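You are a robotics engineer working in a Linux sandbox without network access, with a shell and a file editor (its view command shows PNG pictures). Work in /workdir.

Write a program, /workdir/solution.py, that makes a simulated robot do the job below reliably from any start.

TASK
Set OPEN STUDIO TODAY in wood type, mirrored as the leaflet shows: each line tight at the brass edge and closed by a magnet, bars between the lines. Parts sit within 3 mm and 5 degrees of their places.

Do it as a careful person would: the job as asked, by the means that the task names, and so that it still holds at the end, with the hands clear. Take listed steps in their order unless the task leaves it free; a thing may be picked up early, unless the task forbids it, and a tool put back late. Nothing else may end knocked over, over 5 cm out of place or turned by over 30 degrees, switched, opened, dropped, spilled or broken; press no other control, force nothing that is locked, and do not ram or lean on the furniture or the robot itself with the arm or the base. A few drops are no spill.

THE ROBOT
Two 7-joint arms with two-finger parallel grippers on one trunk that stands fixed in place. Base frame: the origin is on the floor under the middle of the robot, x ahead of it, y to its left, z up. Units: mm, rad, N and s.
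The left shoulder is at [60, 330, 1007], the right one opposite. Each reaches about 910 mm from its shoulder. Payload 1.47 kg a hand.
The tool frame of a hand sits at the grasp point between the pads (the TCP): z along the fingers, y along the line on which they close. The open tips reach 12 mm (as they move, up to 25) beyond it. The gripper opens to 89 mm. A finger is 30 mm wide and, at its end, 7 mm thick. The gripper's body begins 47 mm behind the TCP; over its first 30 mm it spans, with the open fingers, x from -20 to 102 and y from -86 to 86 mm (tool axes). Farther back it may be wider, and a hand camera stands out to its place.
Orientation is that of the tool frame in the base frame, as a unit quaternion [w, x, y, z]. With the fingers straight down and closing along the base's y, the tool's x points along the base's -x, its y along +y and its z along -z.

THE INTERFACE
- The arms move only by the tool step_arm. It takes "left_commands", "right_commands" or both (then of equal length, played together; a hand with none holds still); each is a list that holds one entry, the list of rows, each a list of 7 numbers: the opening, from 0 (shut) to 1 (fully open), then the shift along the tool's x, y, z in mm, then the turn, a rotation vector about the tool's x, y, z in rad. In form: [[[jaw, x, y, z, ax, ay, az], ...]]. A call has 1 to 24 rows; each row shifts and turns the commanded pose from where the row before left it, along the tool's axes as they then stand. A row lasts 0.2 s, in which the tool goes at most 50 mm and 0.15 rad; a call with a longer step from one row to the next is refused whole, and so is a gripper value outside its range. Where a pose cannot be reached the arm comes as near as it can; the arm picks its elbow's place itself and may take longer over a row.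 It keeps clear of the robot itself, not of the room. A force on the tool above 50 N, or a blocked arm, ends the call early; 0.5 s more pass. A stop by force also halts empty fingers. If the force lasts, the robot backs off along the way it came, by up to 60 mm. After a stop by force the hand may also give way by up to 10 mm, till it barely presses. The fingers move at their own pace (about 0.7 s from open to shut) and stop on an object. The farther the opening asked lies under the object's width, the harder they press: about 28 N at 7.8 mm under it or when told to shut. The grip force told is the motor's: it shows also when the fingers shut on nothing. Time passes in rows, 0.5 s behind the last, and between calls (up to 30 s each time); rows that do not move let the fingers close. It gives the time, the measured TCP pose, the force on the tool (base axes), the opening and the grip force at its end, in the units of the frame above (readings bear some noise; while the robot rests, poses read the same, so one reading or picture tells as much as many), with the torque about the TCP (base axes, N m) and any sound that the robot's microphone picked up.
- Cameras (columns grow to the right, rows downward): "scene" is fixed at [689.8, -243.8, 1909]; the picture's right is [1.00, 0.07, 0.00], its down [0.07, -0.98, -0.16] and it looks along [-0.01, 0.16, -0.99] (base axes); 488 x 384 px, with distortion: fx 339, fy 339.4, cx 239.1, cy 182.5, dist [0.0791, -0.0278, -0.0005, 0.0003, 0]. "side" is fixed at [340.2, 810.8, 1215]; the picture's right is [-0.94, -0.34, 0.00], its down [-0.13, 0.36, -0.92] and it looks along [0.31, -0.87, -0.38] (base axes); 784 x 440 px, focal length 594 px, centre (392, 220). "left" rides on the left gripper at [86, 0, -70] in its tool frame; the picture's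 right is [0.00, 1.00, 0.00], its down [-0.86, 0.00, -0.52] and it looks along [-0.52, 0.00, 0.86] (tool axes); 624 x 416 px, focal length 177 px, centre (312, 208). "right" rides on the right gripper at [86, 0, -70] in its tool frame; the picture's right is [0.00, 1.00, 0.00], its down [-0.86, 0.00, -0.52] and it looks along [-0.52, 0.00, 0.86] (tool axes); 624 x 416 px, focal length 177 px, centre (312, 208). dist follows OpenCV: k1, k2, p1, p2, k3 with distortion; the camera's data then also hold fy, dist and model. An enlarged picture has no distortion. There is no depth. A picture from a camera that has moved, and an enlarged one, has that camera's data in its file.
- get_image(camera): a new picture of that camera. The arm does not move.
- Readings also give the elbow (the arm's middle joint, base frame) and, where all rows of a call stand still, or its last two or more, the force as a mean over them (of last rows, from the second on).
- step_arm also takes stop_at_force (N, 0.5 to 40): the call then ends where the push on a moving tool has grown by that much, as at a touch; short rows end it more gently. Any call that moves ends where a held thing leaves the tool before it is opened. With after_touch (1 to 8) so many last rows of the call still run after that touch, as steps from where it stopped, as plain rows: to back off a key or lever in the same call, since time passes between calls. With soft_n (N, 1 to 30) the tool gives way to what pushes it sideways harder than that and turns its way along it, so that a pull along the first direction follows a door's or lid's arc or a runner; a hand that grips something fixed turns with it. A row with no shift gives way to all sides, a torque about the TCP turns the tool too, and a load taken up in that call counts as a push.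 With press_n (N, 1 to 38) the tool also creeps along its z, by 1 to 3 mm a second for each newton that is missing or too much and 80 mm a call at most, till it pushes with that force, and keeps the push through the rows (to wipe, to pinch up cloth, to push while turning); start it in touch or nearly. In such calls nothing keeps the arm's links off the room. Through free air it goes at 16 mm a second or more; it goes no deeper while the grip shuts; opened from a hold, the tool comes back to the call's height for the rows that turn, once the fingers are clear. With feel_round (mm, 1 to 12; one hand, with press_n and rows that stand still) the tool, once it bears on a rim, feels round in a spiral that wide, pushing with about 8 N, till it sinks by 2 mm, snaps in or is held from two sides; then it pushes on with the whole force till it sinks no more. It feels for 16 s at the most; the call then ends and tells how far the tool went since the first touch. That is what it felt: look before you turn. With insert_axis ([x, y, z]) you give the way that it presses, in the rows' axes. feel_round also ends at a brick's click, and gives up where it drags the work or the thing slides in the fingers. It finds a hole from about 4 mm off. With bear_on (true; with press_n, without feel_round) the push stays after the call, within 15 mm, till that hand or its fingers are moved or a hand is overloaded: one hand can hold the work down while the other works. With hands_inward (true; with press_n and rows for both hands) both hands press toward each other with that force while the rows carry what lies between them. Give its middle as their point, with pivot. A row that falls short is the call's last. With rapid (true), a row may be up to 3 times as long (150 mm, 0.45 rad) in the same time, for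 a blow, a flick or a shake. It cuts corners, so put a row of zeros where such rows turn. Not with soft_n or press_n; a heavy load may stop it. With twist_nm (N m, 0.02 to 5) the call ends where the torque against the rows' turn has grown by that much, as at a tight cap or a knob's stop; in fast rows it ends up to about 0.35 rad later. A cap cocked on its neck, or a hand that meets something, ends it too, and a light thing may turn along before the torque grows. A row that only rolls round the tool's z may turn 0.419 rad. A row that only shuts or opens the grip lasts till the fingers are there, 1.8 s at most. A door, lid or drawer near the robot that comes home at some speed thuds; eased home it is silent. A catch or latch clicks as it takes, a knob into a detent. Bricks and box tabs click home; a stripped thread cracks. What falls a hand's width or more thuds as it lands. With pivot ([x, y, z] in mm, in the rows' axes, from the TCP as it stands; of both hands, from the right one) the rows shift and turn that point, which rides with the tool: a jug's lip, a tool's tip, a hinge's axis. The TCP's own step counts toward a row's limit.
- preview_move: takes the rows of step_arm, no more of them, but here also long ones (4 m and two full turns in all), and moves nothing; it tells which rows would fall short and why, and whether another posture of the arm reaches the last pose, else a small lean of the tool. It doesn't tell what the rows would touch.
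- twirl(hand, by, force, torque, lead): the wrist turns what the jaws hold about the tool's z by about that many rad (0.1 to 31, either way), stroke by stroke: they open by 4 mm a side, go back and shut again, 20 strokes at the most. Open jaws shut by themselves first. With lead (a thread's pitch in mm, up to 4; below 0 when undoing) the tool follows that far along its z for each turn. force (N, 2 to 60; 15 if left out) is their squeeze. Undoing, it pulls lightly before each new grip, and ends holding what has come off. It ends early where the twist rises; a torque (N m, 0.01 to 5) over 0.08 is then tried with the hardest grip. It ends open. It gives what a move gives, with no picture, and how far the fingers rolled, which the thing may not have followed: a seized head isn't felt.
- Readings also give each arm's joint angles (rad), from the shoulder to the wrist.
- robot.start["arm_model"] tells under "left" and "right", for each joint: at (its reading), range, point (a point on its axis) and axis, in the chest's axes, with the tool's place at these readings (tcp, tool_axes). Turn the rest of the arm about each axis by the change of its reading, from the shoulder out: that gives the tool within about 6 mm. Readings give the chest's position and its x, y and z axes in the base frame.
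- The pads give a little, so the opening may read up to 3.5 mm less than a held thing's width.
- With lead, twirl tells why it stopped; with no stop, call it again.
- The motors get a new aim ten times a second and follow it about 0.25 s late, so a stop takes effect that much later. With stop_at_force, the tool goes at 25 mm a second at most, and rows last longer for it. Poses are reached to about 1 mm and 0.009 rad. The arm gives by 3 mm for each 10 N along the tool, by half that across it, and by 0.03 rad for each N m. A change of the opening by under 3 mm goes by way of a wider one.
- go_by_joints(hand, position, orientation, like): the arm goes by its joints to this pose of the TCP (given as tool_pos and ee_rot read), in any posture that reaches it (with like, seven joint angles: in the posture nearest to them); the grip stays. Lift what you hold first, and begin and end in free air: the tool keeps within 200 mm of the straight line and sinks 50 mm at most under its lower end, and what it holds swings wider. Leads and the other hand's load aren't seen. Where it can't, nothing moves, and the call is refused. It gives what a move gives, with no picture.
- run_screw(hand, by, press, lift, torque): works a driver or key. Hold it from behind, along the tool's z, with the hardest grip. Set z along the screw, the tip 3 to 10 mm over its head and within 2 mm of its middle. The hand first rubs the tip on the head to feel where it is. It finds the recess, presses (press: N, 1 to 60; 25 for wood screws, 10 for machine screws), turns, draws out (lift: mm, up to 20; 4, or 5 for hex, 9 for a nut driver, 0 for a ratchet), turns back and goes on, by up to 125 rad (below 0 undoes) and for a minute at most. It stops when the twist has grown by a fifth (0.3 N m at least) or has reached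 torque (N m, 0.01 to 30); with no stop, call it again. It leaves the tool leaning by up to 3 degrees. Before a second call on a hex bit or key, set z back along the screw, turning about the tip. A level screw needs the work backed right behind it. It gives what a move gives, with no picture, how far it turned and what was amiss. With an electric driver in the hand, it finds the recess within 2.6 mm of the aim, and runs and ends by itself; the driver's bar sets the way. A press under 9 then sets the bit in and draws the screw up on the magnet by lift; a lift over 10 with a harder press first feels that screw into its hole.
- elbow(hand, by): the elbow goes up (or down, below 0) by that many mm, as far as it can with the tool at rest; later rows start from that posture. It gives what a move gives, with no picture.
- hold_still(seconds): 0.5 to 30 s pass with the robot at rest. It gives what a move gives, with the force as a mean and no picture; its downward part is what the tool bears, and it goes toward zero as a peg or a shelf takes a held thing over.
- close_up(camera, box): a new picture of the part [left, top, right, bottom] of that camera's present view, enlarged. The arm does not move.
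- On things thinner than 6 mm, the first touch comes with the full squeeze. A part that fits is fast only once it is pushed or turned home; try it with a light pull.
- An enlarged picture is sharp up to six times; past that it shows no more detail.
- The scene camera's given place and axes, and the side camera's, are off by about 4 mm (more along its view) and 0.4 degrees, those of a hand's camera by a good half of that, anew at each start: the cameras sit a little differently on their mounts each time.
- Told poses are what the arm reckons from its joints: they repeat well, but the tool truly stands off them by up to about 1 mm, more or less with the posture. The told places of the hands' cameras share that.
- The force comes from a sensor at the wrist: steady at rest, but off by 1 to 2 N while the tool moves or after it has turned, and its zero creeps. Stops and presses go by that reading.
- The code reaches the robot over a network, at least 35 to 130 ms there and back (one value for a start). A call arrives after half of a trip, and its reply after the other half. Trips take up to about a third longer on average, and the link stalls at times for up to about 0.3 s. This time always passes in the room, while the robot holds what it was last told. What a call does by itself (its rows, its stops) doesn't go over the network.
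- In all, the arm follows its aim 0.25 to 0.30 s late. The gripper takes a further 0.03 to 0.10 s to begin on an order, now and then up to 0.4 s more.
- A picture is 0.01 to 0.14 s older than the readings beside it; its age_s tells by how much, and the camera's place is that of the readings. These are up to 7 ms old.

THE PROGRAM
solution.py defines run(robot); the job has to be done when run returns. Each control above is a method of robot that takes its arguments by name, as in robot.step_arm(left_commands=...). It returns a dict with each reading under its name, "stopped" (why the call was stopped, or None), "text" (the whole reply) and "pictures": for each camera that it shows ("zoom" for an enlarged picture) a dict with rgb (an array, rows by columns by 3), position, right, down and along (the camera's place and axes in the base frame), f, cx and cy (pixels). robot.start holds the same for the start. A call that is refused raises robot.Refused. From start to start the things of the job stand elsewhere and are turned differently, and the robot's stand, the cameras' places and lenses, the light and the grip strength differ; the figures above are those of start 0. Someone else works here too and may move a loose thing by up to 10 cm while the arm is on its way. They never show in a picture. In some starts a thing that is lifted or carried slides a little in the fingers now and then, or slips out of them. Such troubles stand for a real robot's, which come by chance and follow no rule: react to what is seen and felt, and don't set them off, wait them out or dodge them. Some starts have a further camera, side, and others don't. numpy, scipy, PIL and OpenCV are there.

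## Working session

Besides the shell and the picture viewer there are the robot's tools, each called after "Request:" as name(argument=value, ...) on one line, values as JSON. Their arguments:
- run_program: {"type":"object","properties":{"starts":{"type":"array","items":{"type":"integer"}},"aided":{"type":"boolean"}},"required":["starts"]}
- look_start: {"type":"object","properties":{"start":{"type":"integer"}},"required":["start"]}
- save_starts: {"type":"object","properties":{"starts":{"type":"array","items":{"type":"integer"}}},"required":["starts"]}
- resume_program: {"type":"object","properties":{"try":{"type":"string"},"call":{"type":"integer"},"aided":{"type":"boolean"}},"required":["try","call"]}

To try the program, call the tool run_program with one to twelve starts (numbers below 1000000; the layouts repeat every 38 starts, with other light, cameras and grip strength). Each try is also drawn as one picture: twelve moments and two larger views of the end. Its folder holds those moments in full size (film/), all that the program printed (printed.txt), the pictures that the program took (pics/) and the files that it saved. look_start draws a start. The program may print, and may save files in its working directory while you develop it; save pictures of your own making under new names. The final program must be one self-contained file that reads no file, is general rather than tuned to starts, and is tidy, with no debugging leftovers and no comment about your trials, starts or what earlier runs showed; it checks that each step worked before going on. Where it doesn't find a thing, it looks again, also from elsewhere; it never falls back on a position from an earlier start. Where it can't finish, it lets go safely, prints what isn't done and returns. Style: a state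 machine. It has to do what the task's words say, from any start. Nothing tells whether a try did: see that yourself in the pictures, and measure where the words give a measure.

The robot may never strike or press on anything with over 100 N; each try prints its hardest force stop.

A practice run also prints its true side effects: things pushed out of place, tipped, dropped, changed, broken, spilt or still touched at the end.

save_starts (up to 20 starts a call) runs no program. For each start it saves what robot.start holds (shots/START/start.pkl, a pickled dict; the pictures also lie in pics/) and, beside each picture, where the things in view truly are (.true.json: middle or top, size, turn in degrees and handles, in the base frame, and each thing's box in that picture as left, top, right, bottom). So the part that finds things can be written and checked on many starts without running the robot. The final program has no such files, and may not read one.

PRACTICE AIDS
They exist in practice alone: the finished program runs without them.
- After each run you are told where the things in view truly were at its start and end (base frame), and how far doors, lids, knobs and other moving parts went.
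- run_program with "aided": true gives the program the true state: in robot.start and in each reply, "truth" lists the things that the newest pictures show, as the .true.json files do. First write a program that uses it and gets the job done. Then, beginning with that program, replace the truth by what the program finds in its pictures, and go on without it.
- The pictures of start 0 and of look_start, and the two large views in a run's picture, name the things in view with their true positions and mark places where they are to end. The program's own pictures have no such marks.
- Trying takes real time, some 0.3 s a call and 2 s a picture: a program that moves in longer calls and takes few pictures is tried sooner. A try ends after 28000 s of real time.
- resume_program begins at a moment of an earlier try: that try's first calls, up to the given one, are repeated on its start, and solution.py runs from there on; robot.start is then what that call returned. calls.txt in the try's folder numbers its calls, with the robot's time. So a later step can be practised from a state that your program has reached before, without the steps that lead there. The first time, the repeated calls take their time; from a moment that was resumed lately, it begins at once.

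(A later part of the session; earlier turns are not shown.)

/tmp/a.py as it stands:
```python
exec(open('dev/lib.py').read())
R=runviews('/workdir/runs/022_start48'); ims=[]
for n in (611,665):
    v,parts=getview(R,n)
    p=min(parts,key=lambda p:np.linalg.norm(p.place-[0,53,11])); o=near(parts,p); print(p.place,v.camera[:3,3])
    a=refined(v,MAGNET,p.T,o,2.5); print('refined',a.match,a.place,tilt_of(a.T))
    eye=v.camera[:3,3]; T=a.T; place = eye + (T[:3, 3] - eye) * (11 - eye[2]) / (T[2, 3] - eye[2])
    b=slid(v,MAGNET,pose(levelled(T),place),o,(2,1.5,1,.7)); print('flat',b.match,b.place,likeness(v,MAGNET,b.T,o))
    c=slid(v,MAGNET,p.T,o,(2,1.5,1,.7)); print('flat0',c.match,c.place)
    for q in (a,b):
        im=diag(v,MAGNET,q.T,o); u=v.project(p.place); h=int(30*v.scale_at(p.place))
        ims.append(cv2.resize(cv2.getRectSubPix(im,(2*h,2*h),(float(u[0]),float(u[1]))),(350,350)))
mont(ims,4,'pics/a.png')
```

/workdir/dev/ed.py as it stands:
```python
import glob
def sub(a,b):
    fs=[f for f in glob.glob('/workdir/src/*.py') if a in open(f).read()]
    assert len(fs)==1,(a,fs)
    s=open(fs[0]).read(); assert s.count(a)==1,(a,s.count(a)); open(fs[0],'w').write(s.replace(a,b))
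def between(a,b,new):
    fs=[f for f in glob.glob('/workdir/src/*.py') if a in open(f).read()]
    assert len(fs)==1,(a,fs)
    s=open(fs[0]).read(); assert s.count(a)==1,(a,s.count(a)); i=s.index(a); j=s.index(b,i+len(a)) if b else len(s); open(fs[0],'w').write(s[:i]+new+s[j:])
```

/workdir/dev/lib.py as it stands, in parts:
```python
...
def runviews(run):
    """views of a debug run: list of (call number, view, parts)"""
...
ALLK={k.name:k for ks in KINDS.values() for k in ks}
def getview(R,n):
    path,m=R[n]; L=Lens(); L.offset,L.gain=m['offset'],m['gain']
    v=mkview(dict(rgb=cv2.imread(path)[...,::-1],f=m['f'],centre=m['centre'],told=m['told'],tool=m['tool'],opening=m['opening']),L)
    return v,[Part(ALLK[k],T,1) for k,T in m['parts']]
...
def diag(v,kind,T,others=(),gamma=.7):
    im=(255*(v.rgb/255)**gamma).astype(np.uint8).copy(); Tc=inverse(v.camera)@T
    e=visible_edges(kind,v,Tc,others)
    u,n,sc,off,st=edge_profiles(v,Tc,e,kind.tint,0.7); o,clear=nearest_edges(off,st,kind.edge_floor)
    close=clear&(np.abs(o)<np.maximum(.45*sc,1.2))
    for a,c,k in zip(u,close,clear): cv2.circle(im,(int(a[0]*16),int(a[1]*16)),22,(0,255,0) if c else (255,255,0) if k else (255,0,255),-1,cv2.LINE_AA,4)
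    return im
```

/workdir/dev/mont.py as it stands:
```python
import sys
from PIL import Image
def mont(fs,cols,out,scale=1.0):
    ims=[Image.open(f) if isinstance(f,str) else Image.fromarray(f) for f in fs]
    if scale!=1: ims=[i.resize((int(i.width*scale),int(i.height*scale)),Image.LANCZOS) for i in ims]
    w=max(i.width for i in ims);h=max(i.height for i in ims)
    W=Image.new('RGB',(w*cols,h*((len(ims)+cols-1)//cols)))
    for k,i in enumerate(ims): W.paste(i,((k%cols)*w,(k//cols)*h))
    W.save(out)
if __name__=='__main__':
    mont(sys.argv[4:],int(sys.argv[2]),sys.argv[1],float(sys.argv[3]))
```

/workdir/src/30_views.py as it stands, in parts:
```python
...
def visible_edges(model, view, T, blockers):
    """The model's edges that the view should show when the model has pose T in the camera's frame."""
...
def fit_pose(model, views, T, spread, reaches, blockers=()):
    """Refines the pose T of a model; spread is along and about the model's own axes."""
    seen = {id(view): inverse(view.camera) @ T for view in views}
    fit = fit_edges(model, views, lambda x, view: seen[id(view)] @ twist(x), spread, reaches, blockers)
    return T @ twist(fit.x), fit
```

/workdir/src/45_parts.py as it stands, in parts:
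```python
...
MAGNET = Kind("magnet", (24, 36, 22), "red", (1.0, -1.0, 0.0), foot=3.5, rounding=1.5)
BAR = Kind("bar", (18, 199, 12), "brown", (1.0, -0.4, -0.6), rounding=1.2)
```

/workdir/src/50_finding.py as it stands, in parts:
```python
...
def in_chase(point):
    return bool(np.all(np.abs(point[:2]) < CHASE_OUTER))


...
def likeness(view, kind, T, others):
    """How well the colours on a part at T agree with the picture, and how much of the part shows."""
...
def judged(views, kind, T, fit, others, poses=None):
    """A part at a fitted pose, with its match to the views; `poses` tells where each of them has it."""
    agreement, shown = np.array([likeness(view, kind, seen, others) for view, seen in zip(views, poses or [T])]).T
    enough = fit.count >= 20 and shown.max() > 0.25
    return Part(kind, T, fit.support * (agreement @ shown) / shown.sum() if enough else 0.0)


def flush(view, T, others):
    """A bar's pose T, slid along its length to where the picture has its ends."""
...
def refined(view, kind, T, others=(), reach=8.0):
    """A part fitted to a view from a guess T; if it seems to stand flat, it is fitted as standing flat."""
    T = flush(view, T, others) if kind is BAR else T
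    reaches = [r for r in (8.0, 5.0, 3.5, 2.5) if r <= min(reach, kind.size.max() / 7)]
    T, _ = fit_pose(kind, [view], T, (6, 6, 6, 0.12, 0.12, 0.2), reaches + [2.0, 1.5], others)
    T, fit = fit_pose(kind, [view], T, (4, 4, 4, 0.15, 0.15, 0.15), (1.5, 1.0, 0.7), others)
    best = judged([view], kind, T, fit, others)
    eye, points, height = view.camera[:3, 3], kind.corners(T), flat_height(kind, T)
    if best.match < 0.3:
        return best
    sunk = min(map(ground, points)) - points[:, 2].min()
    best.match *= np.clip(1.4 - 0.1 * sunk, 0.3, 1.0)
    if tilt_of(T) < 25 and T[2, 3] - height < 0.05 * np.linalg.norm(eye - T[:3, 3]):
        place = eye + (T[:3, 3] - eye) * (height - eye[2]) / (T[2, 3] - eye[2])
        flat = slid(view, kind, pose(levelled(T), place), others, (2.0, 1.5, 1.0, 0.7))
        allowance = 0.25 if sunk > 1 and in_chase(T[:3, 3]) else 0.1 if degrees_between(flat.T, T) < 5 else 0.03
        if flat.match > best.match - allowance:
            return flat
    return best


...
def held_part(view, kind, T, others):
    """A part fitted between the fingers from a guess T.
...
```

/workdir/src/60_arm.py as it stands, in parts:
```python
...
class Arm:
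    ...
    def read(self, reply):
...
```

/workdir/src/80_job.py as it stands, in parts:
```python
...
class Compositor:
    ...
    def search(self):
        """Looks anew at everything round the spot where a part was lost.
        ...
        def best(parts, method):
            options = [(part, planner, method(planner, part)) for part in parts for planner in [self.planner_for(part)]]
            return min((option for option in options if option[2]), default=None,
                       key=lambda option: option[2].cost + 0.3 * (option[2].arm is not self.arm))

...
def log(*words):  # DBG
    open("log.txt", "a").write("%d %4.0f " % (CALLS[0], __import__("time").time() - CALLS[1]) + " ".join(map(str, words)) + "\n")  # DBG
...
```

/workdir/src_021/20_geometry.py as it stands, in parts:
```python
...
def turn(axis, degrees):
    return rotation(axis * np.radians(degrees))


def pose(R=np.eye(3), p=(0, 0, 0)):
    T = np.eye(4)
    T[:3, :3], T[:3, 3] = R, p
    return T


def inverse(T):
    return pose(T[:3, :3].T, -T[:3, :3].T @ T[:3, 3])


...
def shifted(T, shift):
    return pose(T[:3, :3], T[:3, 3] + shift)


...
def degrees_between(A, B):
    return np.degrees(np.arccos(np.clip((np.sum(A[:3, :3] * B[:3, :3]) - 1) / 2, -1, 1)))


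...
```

View /workdir/pics/a.png

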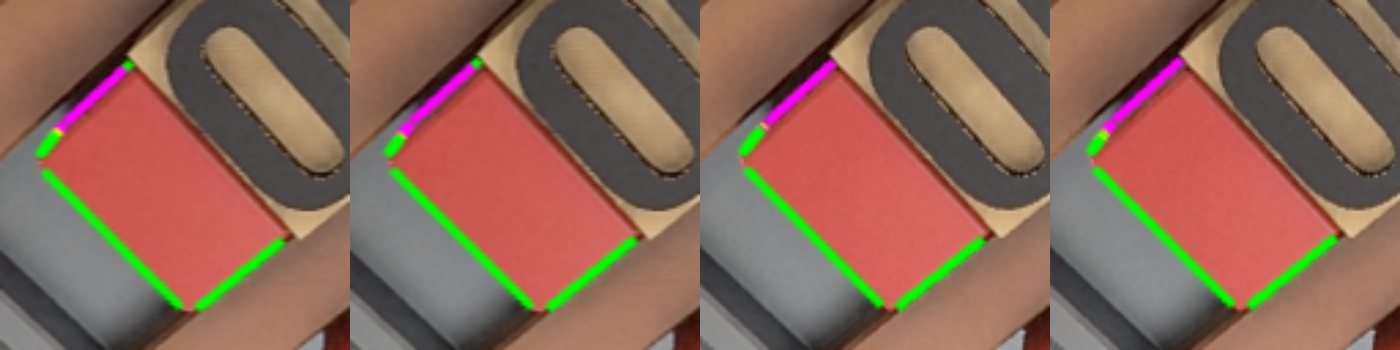

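```bash
cd /workdir; cat > /tmp/e.py <<'E'
exec(open('dev/ed.py').read())
sub('''        allowance = 0.25 if sunk > 1 and in_chase(T[:3, 3]) else 0.1 if degrees_between(flat.T, T) < 5 else 0.03
        if flat.match > best.match - allowance:
''','''        alike, impossible = degrees_between(flat.T, T) < 5, sunk > 1 and in_chase(T[:3, 3])
        if alike and impossible:
            flat.match = max(flat.match, best.match - 0.1)
        if flat.match > best.match - (0.25 if impossible else 0.1 if alike else 0.03):
''')
E
python /tmp/e.py; python /tmp/a.py | grep refined; grep "measured" runs/022*/log.txt | grep False | cut -c1-110 | head -3; for d in runs/022_*; do echo "${d:5} noplan:$(grep -c 'no plan' $d/log.txt) lowT:$(grep -c 'lowered.*True' $d/log.txt)/$(grep -c 'lowered' $d/log.txt) down:$(grep -c ' down ' $d/log.txt) halt:$(grep -c halt $d/log.txt) surveys:$(grep -c survey $d/log.txt) nothing:$(grep -c nothing $d/log.txt) minhand:$(grep 'in hand' $d/log.txt | awk '{print $5}' | sort -n | head -2 | tr '\n' ' ') minanchor:$(grep anchor $d/log.txt | sed 's/.*\] //' | awk '{print $2}' | sort -n | head -1) lens:$(grep lens $d/log.txt | sed 's/.*\] \([0-9.]*\) \[.*/\1/' | tr '\n' ' ')"; done
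```

```text
refined 0.8997830588370267 [ 0.001 53.046 10.999] 1.7075472925031877e-06
refined 0.8997982554797403 [ 0.046 53.093 10.999] 0.0
runs/022_start41/log.txt:451  975   measured T 0.71 [-0.25 -0.3   0.95] 13.2 False
runs/022_start41/log.txt:586 1266   measured magnet 0.54 [ 1.24  3.68 -0.  ] 0.1 False
runs/022_start45/log.txt:264  592   measured S 0.98 [-0.97  0.49  1.85] 5.3 False
022_start37 noplan:0 lowT:1/20 down:4 halt:2 surveys:1 nothing:0 minhand:0.38 0.62  minanchor:0.75 lens:0.8 0.85 
022_start38 noplan:0 lowT:0/20 down:3 halt:0 surveys:1 nothing:0 minhand:0.66 0.72  minanchor:0.79 lens:0.75 0.83 
022_start39 noplan:0 lowT:1/21 down:0 halt:1 surveys:2 nothing:1 minhand:0.62 0.64  minanchor:0.75 lens:0.78 0.88 
022_start40 noplan:0 lowT:0/20 down:2 halt:0 surveys:1 nothing:0 minhand:0.56 0.65  minanchor:0.68 lens:0.71 0.83 
022_start41 noplan:0 lowT:0/20 down:0 halt:0 surveys:1 nothing:0 minhand:0.63 0.66  minanchor:0.77 lens:0.74 0.78 
022_start42 noplan:0 lowT:0/20 down:2 halt:0 surveys:1 nothing:2 minhand:0.55 0.64  minanchor:0.74 lens:0.75 0.88 
022_start43 noplan:0 lowT:0/20 down:2 halt:1 surveys:1 nothing:1 minhand:0.62 0.72  minanchor:0.77 lens:0.79 0.78 
022_start44 noplan:0 lowT:3/23 down:0 halt:1 surveys:1 nothing:0 minhand:0.62 0.63  minanchor:0.76 lens:0.78 0.84 
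022_start45 noplan:0 lowT:0/20 down:1 halt:1 surveys:1 nothing:0 minhand:0.39 0.69  minanchor:0.6 lens:0.83 0.76 
022_start46 noplan:0 lowT:1/21 down:2 halt:3 surveys:1 nothing:1 minhand:0.39 0.43  minanchor:0.72 lens:0.72 0.88 
022_start47 noplan:0 lowT:0/20 down:3 halt:1 surveys:1 nothing:0 minhand:0.6 0.63  minanchor:0.81 lens:0.76 0.85 
022_start48 noplan:0 lowT:0/20 down:1 halt:1 surveys:1 nothing:0 minhand:0.64 0.68  minanchor:0.8 lens:0.83 0.91 
```

```bash
cd /workdir; f(){ awk -v a=$2 -v b=$3 '$1>=a && $1<=b' runs/022_start$1/log.txt | grep -v "above\|anchor\|preview\|swing\|swung" | cut -d' ' -f1,3- | sed 's/  */ /g' | cut -c1-120; echo; }; f 41 437 470 | grep -v "measured.*True"; f 41 578 600 | head -14; f 45 250 290 | grep -v "measured.*True"; grep -n "in hand 0.[34]" runs/022_*/log.txt | cut -c1-120; grep -h "lowered.*True" runs/022_*/log.txt | cut -c1-100
```

```text
440 945 in hand 0.76 [-0.63 0.83 0.18] [-0.77 0.05 0.03]
444 954 lowered [0.37 0.23 2.44] drop 1.9 [-0. -0.1 0.1] False
445 960 pushed 0.93 [ 0.3 -0.4 0.1] True
446 964 pushed 0.13 [ 0.2 -0.1 0. ] False
451 975 measured T 0.71 [-0.25 -0.3 0.95] 13.2 False
451 978 the T of TODAY <- T at (-59, -82) right cost 2.3 gap 7.0 to [ 0. -160. 8.] lean 13 skew 0 w 21.0 [0. 0. 1.]
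456 993 hover 0.96 [-0.5 1.2 -1. ] 13.2 z 11.5
456 993 the O of TODAY <- O at (-72, 262) left cost 0.1 gap 7.0 to [-58. -53. 12.] lean 0 skew 0 w 40.0 [0. 0. 1.]
462 hover 1.0 [1.1 1.5 0. ] 0.1 z 7.5
465 shut 39.9 of 40.0 [-0.1 0.2 -0.9] [-0.1 0.2 -0.4]

581 measured magnet 0.89 [-1.06 0.21 -0. ] 0.1 True
586 measured O 0.99 [ 0.18 0.09 -0. ] 0.0 True
586 measured P 0.97 [-0.08 0.15 -0. ] 0.0 True
586 measured E 0.98 [-0.09 0.24 -0. ] 0.0 True
586 measured N 0.99 [-0.22 0.33 0. ] 0.0 True
586 measured magnet 0.54 [ 1.24 3.68 -0. ] 0.1 False
587 measured S 0.96 [ 0.12 0.05 -0. ] 0.2 True
587 measured T 0.76 [ 0.06 0.06 -0. ] 0.1 True
587 measured U 1.0 [-0.1 0.11 -0. ] 0.0 True
587 measured D 1.0 [ 0.01 0.19 -0. ] 0.3 True
587 measured I 0.91 [-0.28 0.21 -0. ] 0.1 True
587 measured O 1.0 [ 0.38 0.29 -0. ] 0.1 True
587 measured magnet 0.93 [-1.37 0.19 -0. ] 0.1 True
588 measured T 1.0 [0.15 0.06 0. ] 0.0 True
254 572 in hand 0.98 [0. 0.49 1.16] [0.21 0.21 0.12]
258 580 lowered [-0.18 -0.56 3.55] drop 3.0 [-0. 0.4 -0.4] False
259 584 pushed 0.14 [-0.4 1.1 -0.1] False
264 592 measured S 0.98 [-0.97 0.49 1.85] 5.3 False
264 594 the S of STUDIO <- S at (-1, -81) right cost 2.6 gap 2.5 to [ 40. -160. 8.] lean 5 skew 0 w 22.0 [0. 0. 1.]
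267 601 hover 0.96 [ 0.9 1.2 -1.9] 5.3 z 11.5
267 601 the T of STUDIO <- T at (30, 189) left cost 2.4 gap 7.0 to [ 0. -54. 12.] lean 20 skew 0 w 40.0 [0. 0. 1.]
272 611 hover 0.99 [ 0.2 0.4 -0. ] 0.1 z 7.5
275 616 shut 40.0 of 40.0 [ 0. 0.1 -0.4] [ 0. 0. -0.3]
280 628 in hand 0.98 [1.02 0.33 0.47] [ 0.27 0.11 -0.14]
284 638 lowered [ 0.23 -0.2 2.15] drop 2.2 [-0. 0.1 0.6] False
285 646 pushed 0.47 [-0. 0.2 0.1] True
290 656 the U of STUDIO <- U at (25, -393) right cost 0.0 gap 7.0 to [ 0. -32. 12.] lean 0 skew 0 w 40.0 [0. 0. 1.]

runs/022_start37/log.txt:171:411  843   in hand 0.38 [ 0.75  0.87 -2.66] [-0.02  0.17  0.14]
runs/022_start45/log.txt:150:356  784   in hand 0.39 [ 0.23  3.2  -1.9 ] [-6.55  0.06  0.04]
runs/022_start46/log.txt:166:400  832   in hand 0.39 [-0.37 -0.41 -1.51] [-0.02 -0.08 -0.08]
runs/022_start46/log.txt:182:429  917   in hand 0.43 [-0.18 -0.31 -2.69] [-0.02  0.07  0.08]
490 1047   lowered [-0.17  0.09  1.31] drop 1.8 [-0.1 -0.1 -0.1] True
260  553   lowered [0.73 0.43 8.25] drop 2.1 [-0.5 -0.2 -0.2] True
265  578   lowered [0.59 0.1  8.03] drop 1.8 [0.2 0.5 0.2] True
327  708   lowered [0.31 0.97 8.68] drop 1.8 [-1.1 -0.1 -0.6] True
335  724   lowered [-0.4   0.2   9.22] drop 1.8 [-0.8 -0.4  0.3] True
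302  634   lowered [0.11 0.6  9.08] drop 2.4 [-0.1 -0.1 -0.2] True
```

```bash
cd /workdir; cat > /tmp/a.py <<'E'
exec(open('dev/lib.py').read())
import re
ims=[]
for s,n in ((37,411),(45,356),(46,400),(46,429)):
    L=open(f'runs/022_start{s}/log.txt').read().split('\n')
    plan=[l for l in L if '<-' in l and int(l.split()[0])<=n][-1]; print(plan)
    for l in L:
        if l and n-14<=int(l.split()[0])<=n+8 and ('hover' in l or 'shut' in l or 'down' in l or 'hand' in l): print('   ',l[:110])
    R=runviews(f'/workdir/runs/022_start{s}'); v,parts=getview(R,n-1); ims.append(v.rgb.astype(np.uint8))
mont(ims,2,'pics/a.png')
E
python /tmp/a.py
```

```text
398  811 the I of STUDIO <- I at (-3, -209) right cost 0.0 gap 7.0 to [ 0. 14. 12.] lean 0 skew 0 w 40.0 [0. 0. 1.]
    402  821   hover 0.97 [-0.5 -0.1  0. ] 0.1 z 7.5
    405  826   shut 40.0 of 40.0 [-0.4  0.2 -0.4] [ 0.1 -0.1  0.1]
    411  843   in hand 0.38 [ 0.75  0.87 -2.66] [-0.02  0.17  0.14]
    416  861   down [0.1 0.2 2.6] [ 0.2 -0.1  0.3]
341  754 the I of STUDIO <- I at (-13, -204) right cost 0.0 gap 7.0 to [ 0. 14. 12.] lean 0 skew 0 w 40.0 [0. 0. 1.]
    346  763   hover 0.98 [-0.5  1.   0.3] 6.4 z 7.8
    349  769   shut 40.0 of 40.0 [-0.8  0.1 -0.8] [-0.1  0.1 -0.2]
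    356  784   in hand 0.39 [ 0.23  3.2  -1.9 ] [-6.55  0.06  0.04]
    361  800   down [ 0.3  0.2 -1.1] [ 0.1 -0.2  0.2]
386  797 the I of STUDIO <- I at (167, -17) right cost 0.0 gap 7.0 to [ 0. 13. 12.] lean 0 skew 0 w 40.0 [0. 0. 1.]
    391  808   hover 0.94 [0.5 1.  0. ] 0.1 z -0.5
    394  813   shut 39.9 of 40.0 [ 0.2  0.5 -0.7] [ 0.2 -0.2  0. ]
    400  832   in hand 0.39 [-0.37 -0.41 -1.51] [-0.02 -0.08 -0.08]
    405  855   down [ 0.3  0.2 -1. ] [-0.2 -0.2 -0.1]
417  880 the I of STUDIO <- I at (168, -16) right cost 3.0 gap 7.0 to [ 0. 13. 12.] lean 0 skew 0 w 40.0 [0. 0. 1.]
    420  889   hover 0.9 [-0.2 -1.4 -0. ] 0.1 z -0.5
    423  895   shut 39.9 of 40.0 [ 0.4  0.4 -0.4] [ 0.1 -0.1 -0.2]
    429  917   in hand 0.43 [-0.18 -0.31 -2.69] [-0.02  0.07  0.08]
```

View /workdir/pics/a.png

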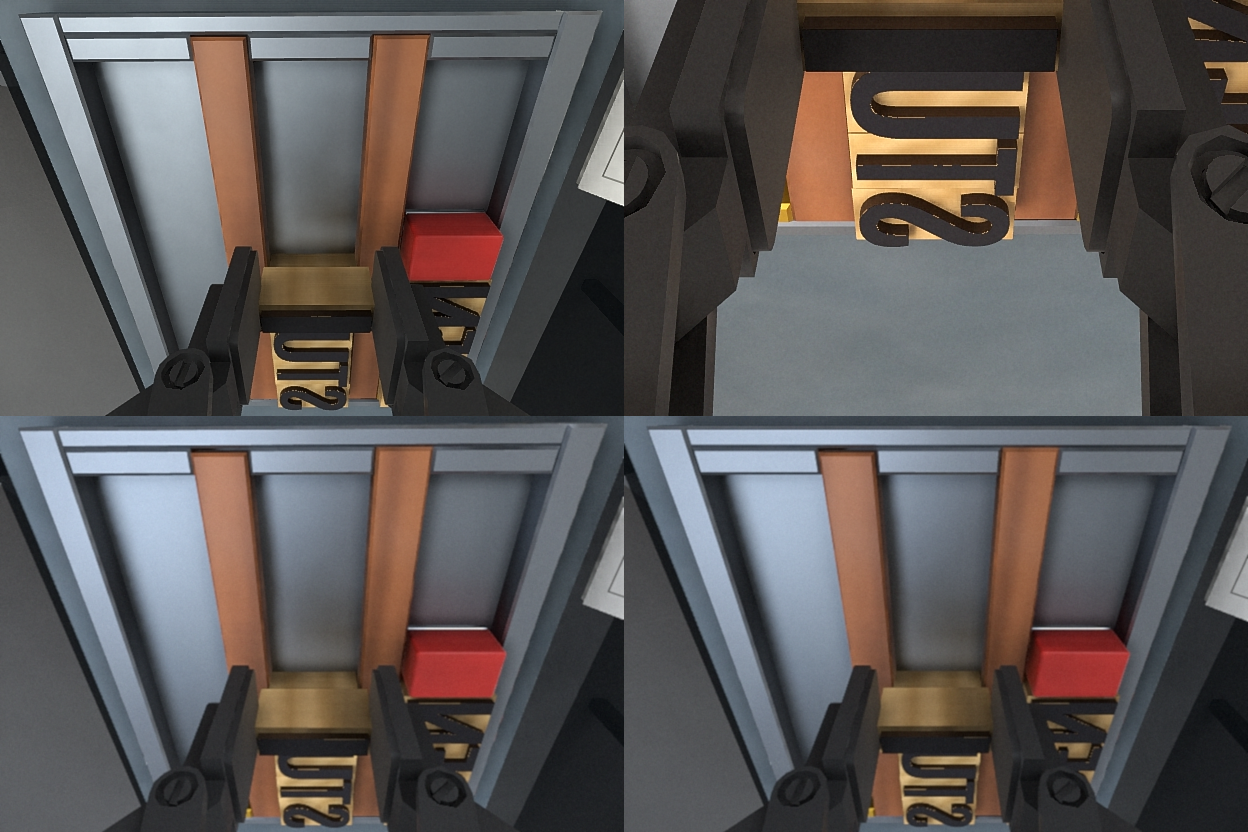

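```bash
cd /workdir; cat > /tmp/a.py <<'E'
exec(open('dev/lib.py').read())
import re
def inhand_events(pat):
    for d in sorted(glob.glob('runs/'+pat)):
        R=None; plan=None
        for l in open(d+'/log.txt'):
            if '<-' in l: plan=l
            if 'in hand' in l:
                R=R or runviews('/workdir/'+d); yield d,R,int(l.split()[0]),plan,l
def setup(d,R,n,plan):
    kind=ALLK[plan.split('<- ')[1].split()[0]]
    goal=np.array([float(x) for x in re.search(r' to \[(.*?)\]',plan)[1].split()])
    k=max((k for k in R if n-3<=k<=n),key=lambda k:(R[k][1]['f'],k)) if kind is not BAR else n
    v,parts=getview(R,k); return kind,goal,v,parts
if __name__=='__main__':
  ims=[]
  for d,R,n,plan,l in inhand_events('022*'):
    if '<- I' not in plan: continue
    kind,goal,v,parts=setup(d,R,n,plan)
    parts=[p for p in parts if p.kind is not kind]
    T=pose(turn(Z,-90),goal+32*Z); o=[p.box for p in parts if np.linalg.norm(p.place-T[:3,3])<40+20+p.kind.high.max()]
    p=held_part(v,kind,T,o); e=visible_edges(kind,v,inverse(v.camera)@p.T,o)
    print(d[5:],n,l.split()[4],round(p.match,2),np.round(likeness(v,kind,p.T,o),2),len(e.points),(p.place-T[:3,3]).round(1),v.tool[:3,0].round(1))
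    ims.append(cv2.resize(diag(v,kind,p.T,o),None,fx=.5,fy=.5,interpolation=cv2.INTER_AREA))
  mont(ims,4,'pics/a.png')
E
cp /tmp/a.py dev/t15.py; python dev/t15.py
```

```text
022_start37 411 0.38 0.41 [0.9 1. ] 66 [ 1.3  2.5 -2. ] [0. 1. 0.]
022_start37 441 0.83 0.83 [1. 1.] 96 [-0.4  1.9 -0.3] [ 0. -1. -0.]
022_start38 396 0.66 0.66 [1. 1.] 68 [-0.1 -0.8 -1.9] [0. 1. 0.]
022_start39 355 0.66 0.66 [1. 1.] 70 [ 0.2 -1.6 -1.6] [ 0.  1. -0.]
022_start40 382 0.65 0.66 [1. 1.] 68 [ 1.3 -3.5 -1.6] [0. 1. 0.]
022_start41 363 0.82 0.82 [1. 1.] 94 [-0.4 -0.9 -0.8] [-0. -1.  0.]
022_start42 401 0.64 0.68 [1. 1.] 75 [ 0.6 -1.6 -1.4] [ 0.   1.  -0.2]
022_start43 406 0.72 0.71 [0.98 1.  ] 66 [ 1.2 -2.  -0.4] [0.  1.  0.1]
022_start44 413 0.68 0.68 [1. 1.] 62 [-0.8 -2.9 -4.6] [-0.  1.  0.]
022_start45 356 0.39 0.69 [0.99 1.  ] 70 [-0.5  0.9 -1.7] [ 0.  1. -0.]
022_start45 386 0.8 0.8 [1. 1.] 97 [ 0.1  1.3 -1.2] [-0. -1.  0.]
022_start46 400 0.39 0.4 [0.83 1.  ] 66 [ 0.1  0.5 -1.9] [ 0.  1. -0.]
022_start46 429 0.43 0.41 [0.9 1. ] 65 [-1.  -0.  -2.7] [-0.  1.  0.]
022_start47 399 0.65 0.65 [1. 1.] 66 [-0.3 -0.8 -2.2] [0. 1. 0.]
022_start48 376 0.79 0.79 [1. 1.] 95 [-0.7  3.9 -1. ] [-0. -1.  0.]
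```

View /workdir/pics/a.png

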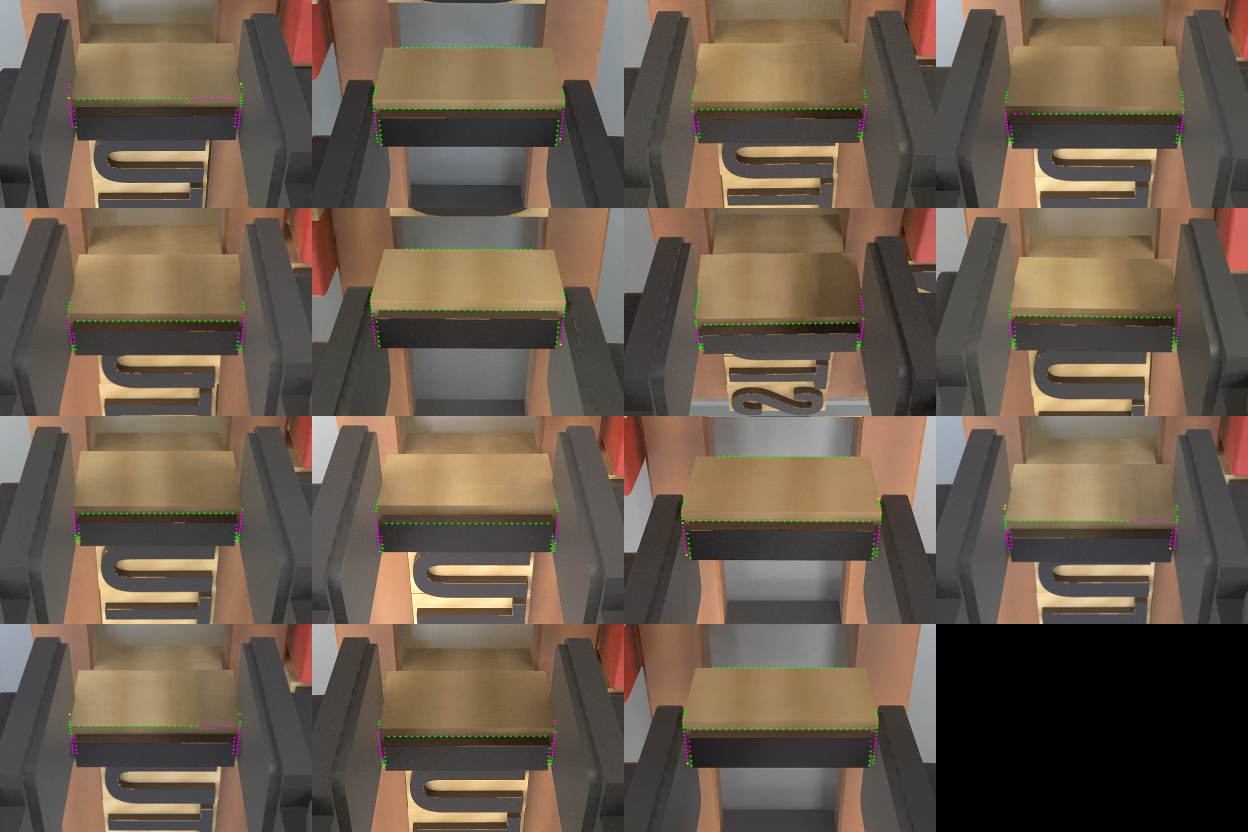

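```bash
cd /workdir; cat > /tmp/e.py <<'E'
exec(open('dev/ed.py').read())
between('''    It counts as swung in them only''','def upright_guesses','''    A shadow may pass for an edge, so the fit is also tried a little to both sides. The part counts as swung
    in the fingers only if that fits clearly better; a magnet's outline does not tell.
    """
    view.opening += 5
    T = flush(view, T, others) if kind is BAR else T
    closing = np.abs(np.round(view.tool[:3, 1] @ T[:3, :3]))

    def fitted(guess, swing, reaches):
        spread = np.r_[5 - 4 * closing, 0.01 + swing * closing]
        return judged([view], kind, *fit_pose(kind, [view], guess, spread, reaches, others), others)

    best, swung = (fitted(T, swing, (5, 3.5, 2.5, 1.5, 1, 0.7, 0.5)) for swing in (0.004, 0.15))
    for guess in [shifted(best.T, shift * view.tool[:3, 0]) for shift in (-1.8, 1.8)]:
        nudged = fitted(guess, 0.004, (1, 1, 0.7, 0.5))
        best = nudged if nudged.match > best.match + 0.08 else best
    return swung if kind is not MAGNET and swung.match > best.match + 0.04 else best


''')
E
python /tmp/e.py; python dev/t15.py
```

```text
022_start37 411 0.38 0.64 [1. 1.] 66 [ 1.5 -0.2 -2.2] [0. 1. 0.]
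022_start37 441 0.83 0.83 [1. 1.] 96 [-0.4  1.9 -0.3] [ 0. -1. -0.]
022_start38 396 0.66 0.66 [1. 1.] 68 [-0.1 -0.8 -1.9] [0. 1. 0.]
022_start39 355 0.66 0.66 [1. 1.] 70 [ 0.2 -1.6 -1.6] [ 0.  1. -0.]
022_start40 382 0.65 0.66 [1. 1.] 68 [ 1.3 -3.5 -1.6] [0. 1. 0.]
022_start41 363 0.82 0.82 [1. 1.] 94 [-0.4 -0.9 -0.8] [-0. -1.  0.]
022_start42 401 0.64 0.68 [1. 1.] 75 [ 0.6 -1.6 -1.4] [ 0.   1.  -0.2]
022_start43 406 0.72 0.71 [0.98 1.  ] 66 [ 1.2 -2.  -0.4] [0.  1.  0.1]
022_start44 413 0.68 0.68 [1. 1.] 62 [-0.8 -2.9 -4.6] [-0.  1.  0.]
022_start45 356 0.39 0.69 [0.99 1.  ] 70 [-0.5  0.9 -1.7] [ 0.  1. -0.]
022_start45 386 0.8 0.8 [1. 1.] 97 [ 0.1  1.3 -1.2] [-0. -1.  0.]
022_start46 400 0.39 0.69 [1. 1.] 67 [ 0.1 -1.5 -1.4] [ 0.  1. -0.]
022_start46 429 0.43 0.65 [1. 1.] 65 [-1.  -1.9 -2.1] [-0.  1.  0.]
022_start47 399 0.65 0.65 [1. 1.] 66 [-0.3 -0.8 -2.2] [0. 1. 0.]
022_start48 376 0.79 0.79 [1. 1.] 95 [-0.7  3.9 -1. ] [-0. -1.  0.]
```

View /workdir/pics/a.png

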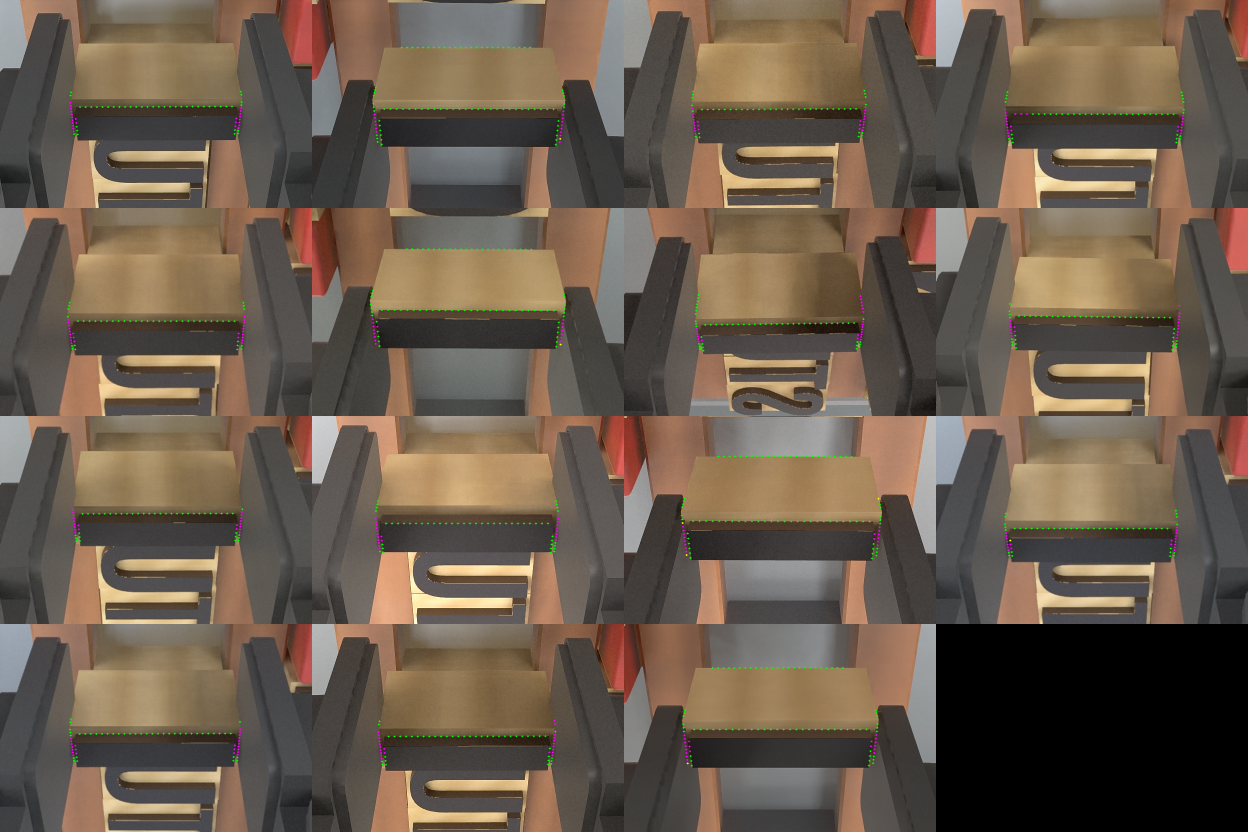

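```bash
cd /workdir && ls && cat dev/build.sh && wc -l src/*.py && grep -n "DROPS" src/*.py
```

```text
dev
pics
runs
shots
solution.py
src
src_017
src_018
src_019
src_021
start0
steps.txt
#!/bin/bash
# build.sh [final]
cd /workdir
if [ "$1" = final ]; then cat src/*.py | grep -v '# DBG$' | cat -s | python -c "
import sys,re
s=sys.stdin.read()
s=re.sub(r'\n\n(?=(def |class |@|# -----))',r'\n\n\n',s)
s=re.sub(r'(# -----[^\n]*)\n\n\n',r'\1\n\n',s)
sys.stdout.write(s)" > solution.py
else cat src/*.py > solution.py; fi
python -c "import ast;ast.parse(open('solution.py').read())" && wc -l solution.py
    38 src/10_head.py
    44 src/15_type.py
    85 src/20_geometry.py
   209 src/30_views.py
   164 src/40_press.py
   104 src/45_parts.py
   340 src/50_finding.py
   229 src/60_arm.py
   361 src/70_planning.py
   753 src/80_job.py
  2327 total
src/80_job.py:715:DROPS, TUMBLES, WALL, RNG = 0.0, 0.6, 0.0, np.random.default_rng()  # DBG
src/80_job.py:723:    if RNG.random() >= DROPS * (4 if J.part.kind.name == 'I' else 1): return False  # DBG
```

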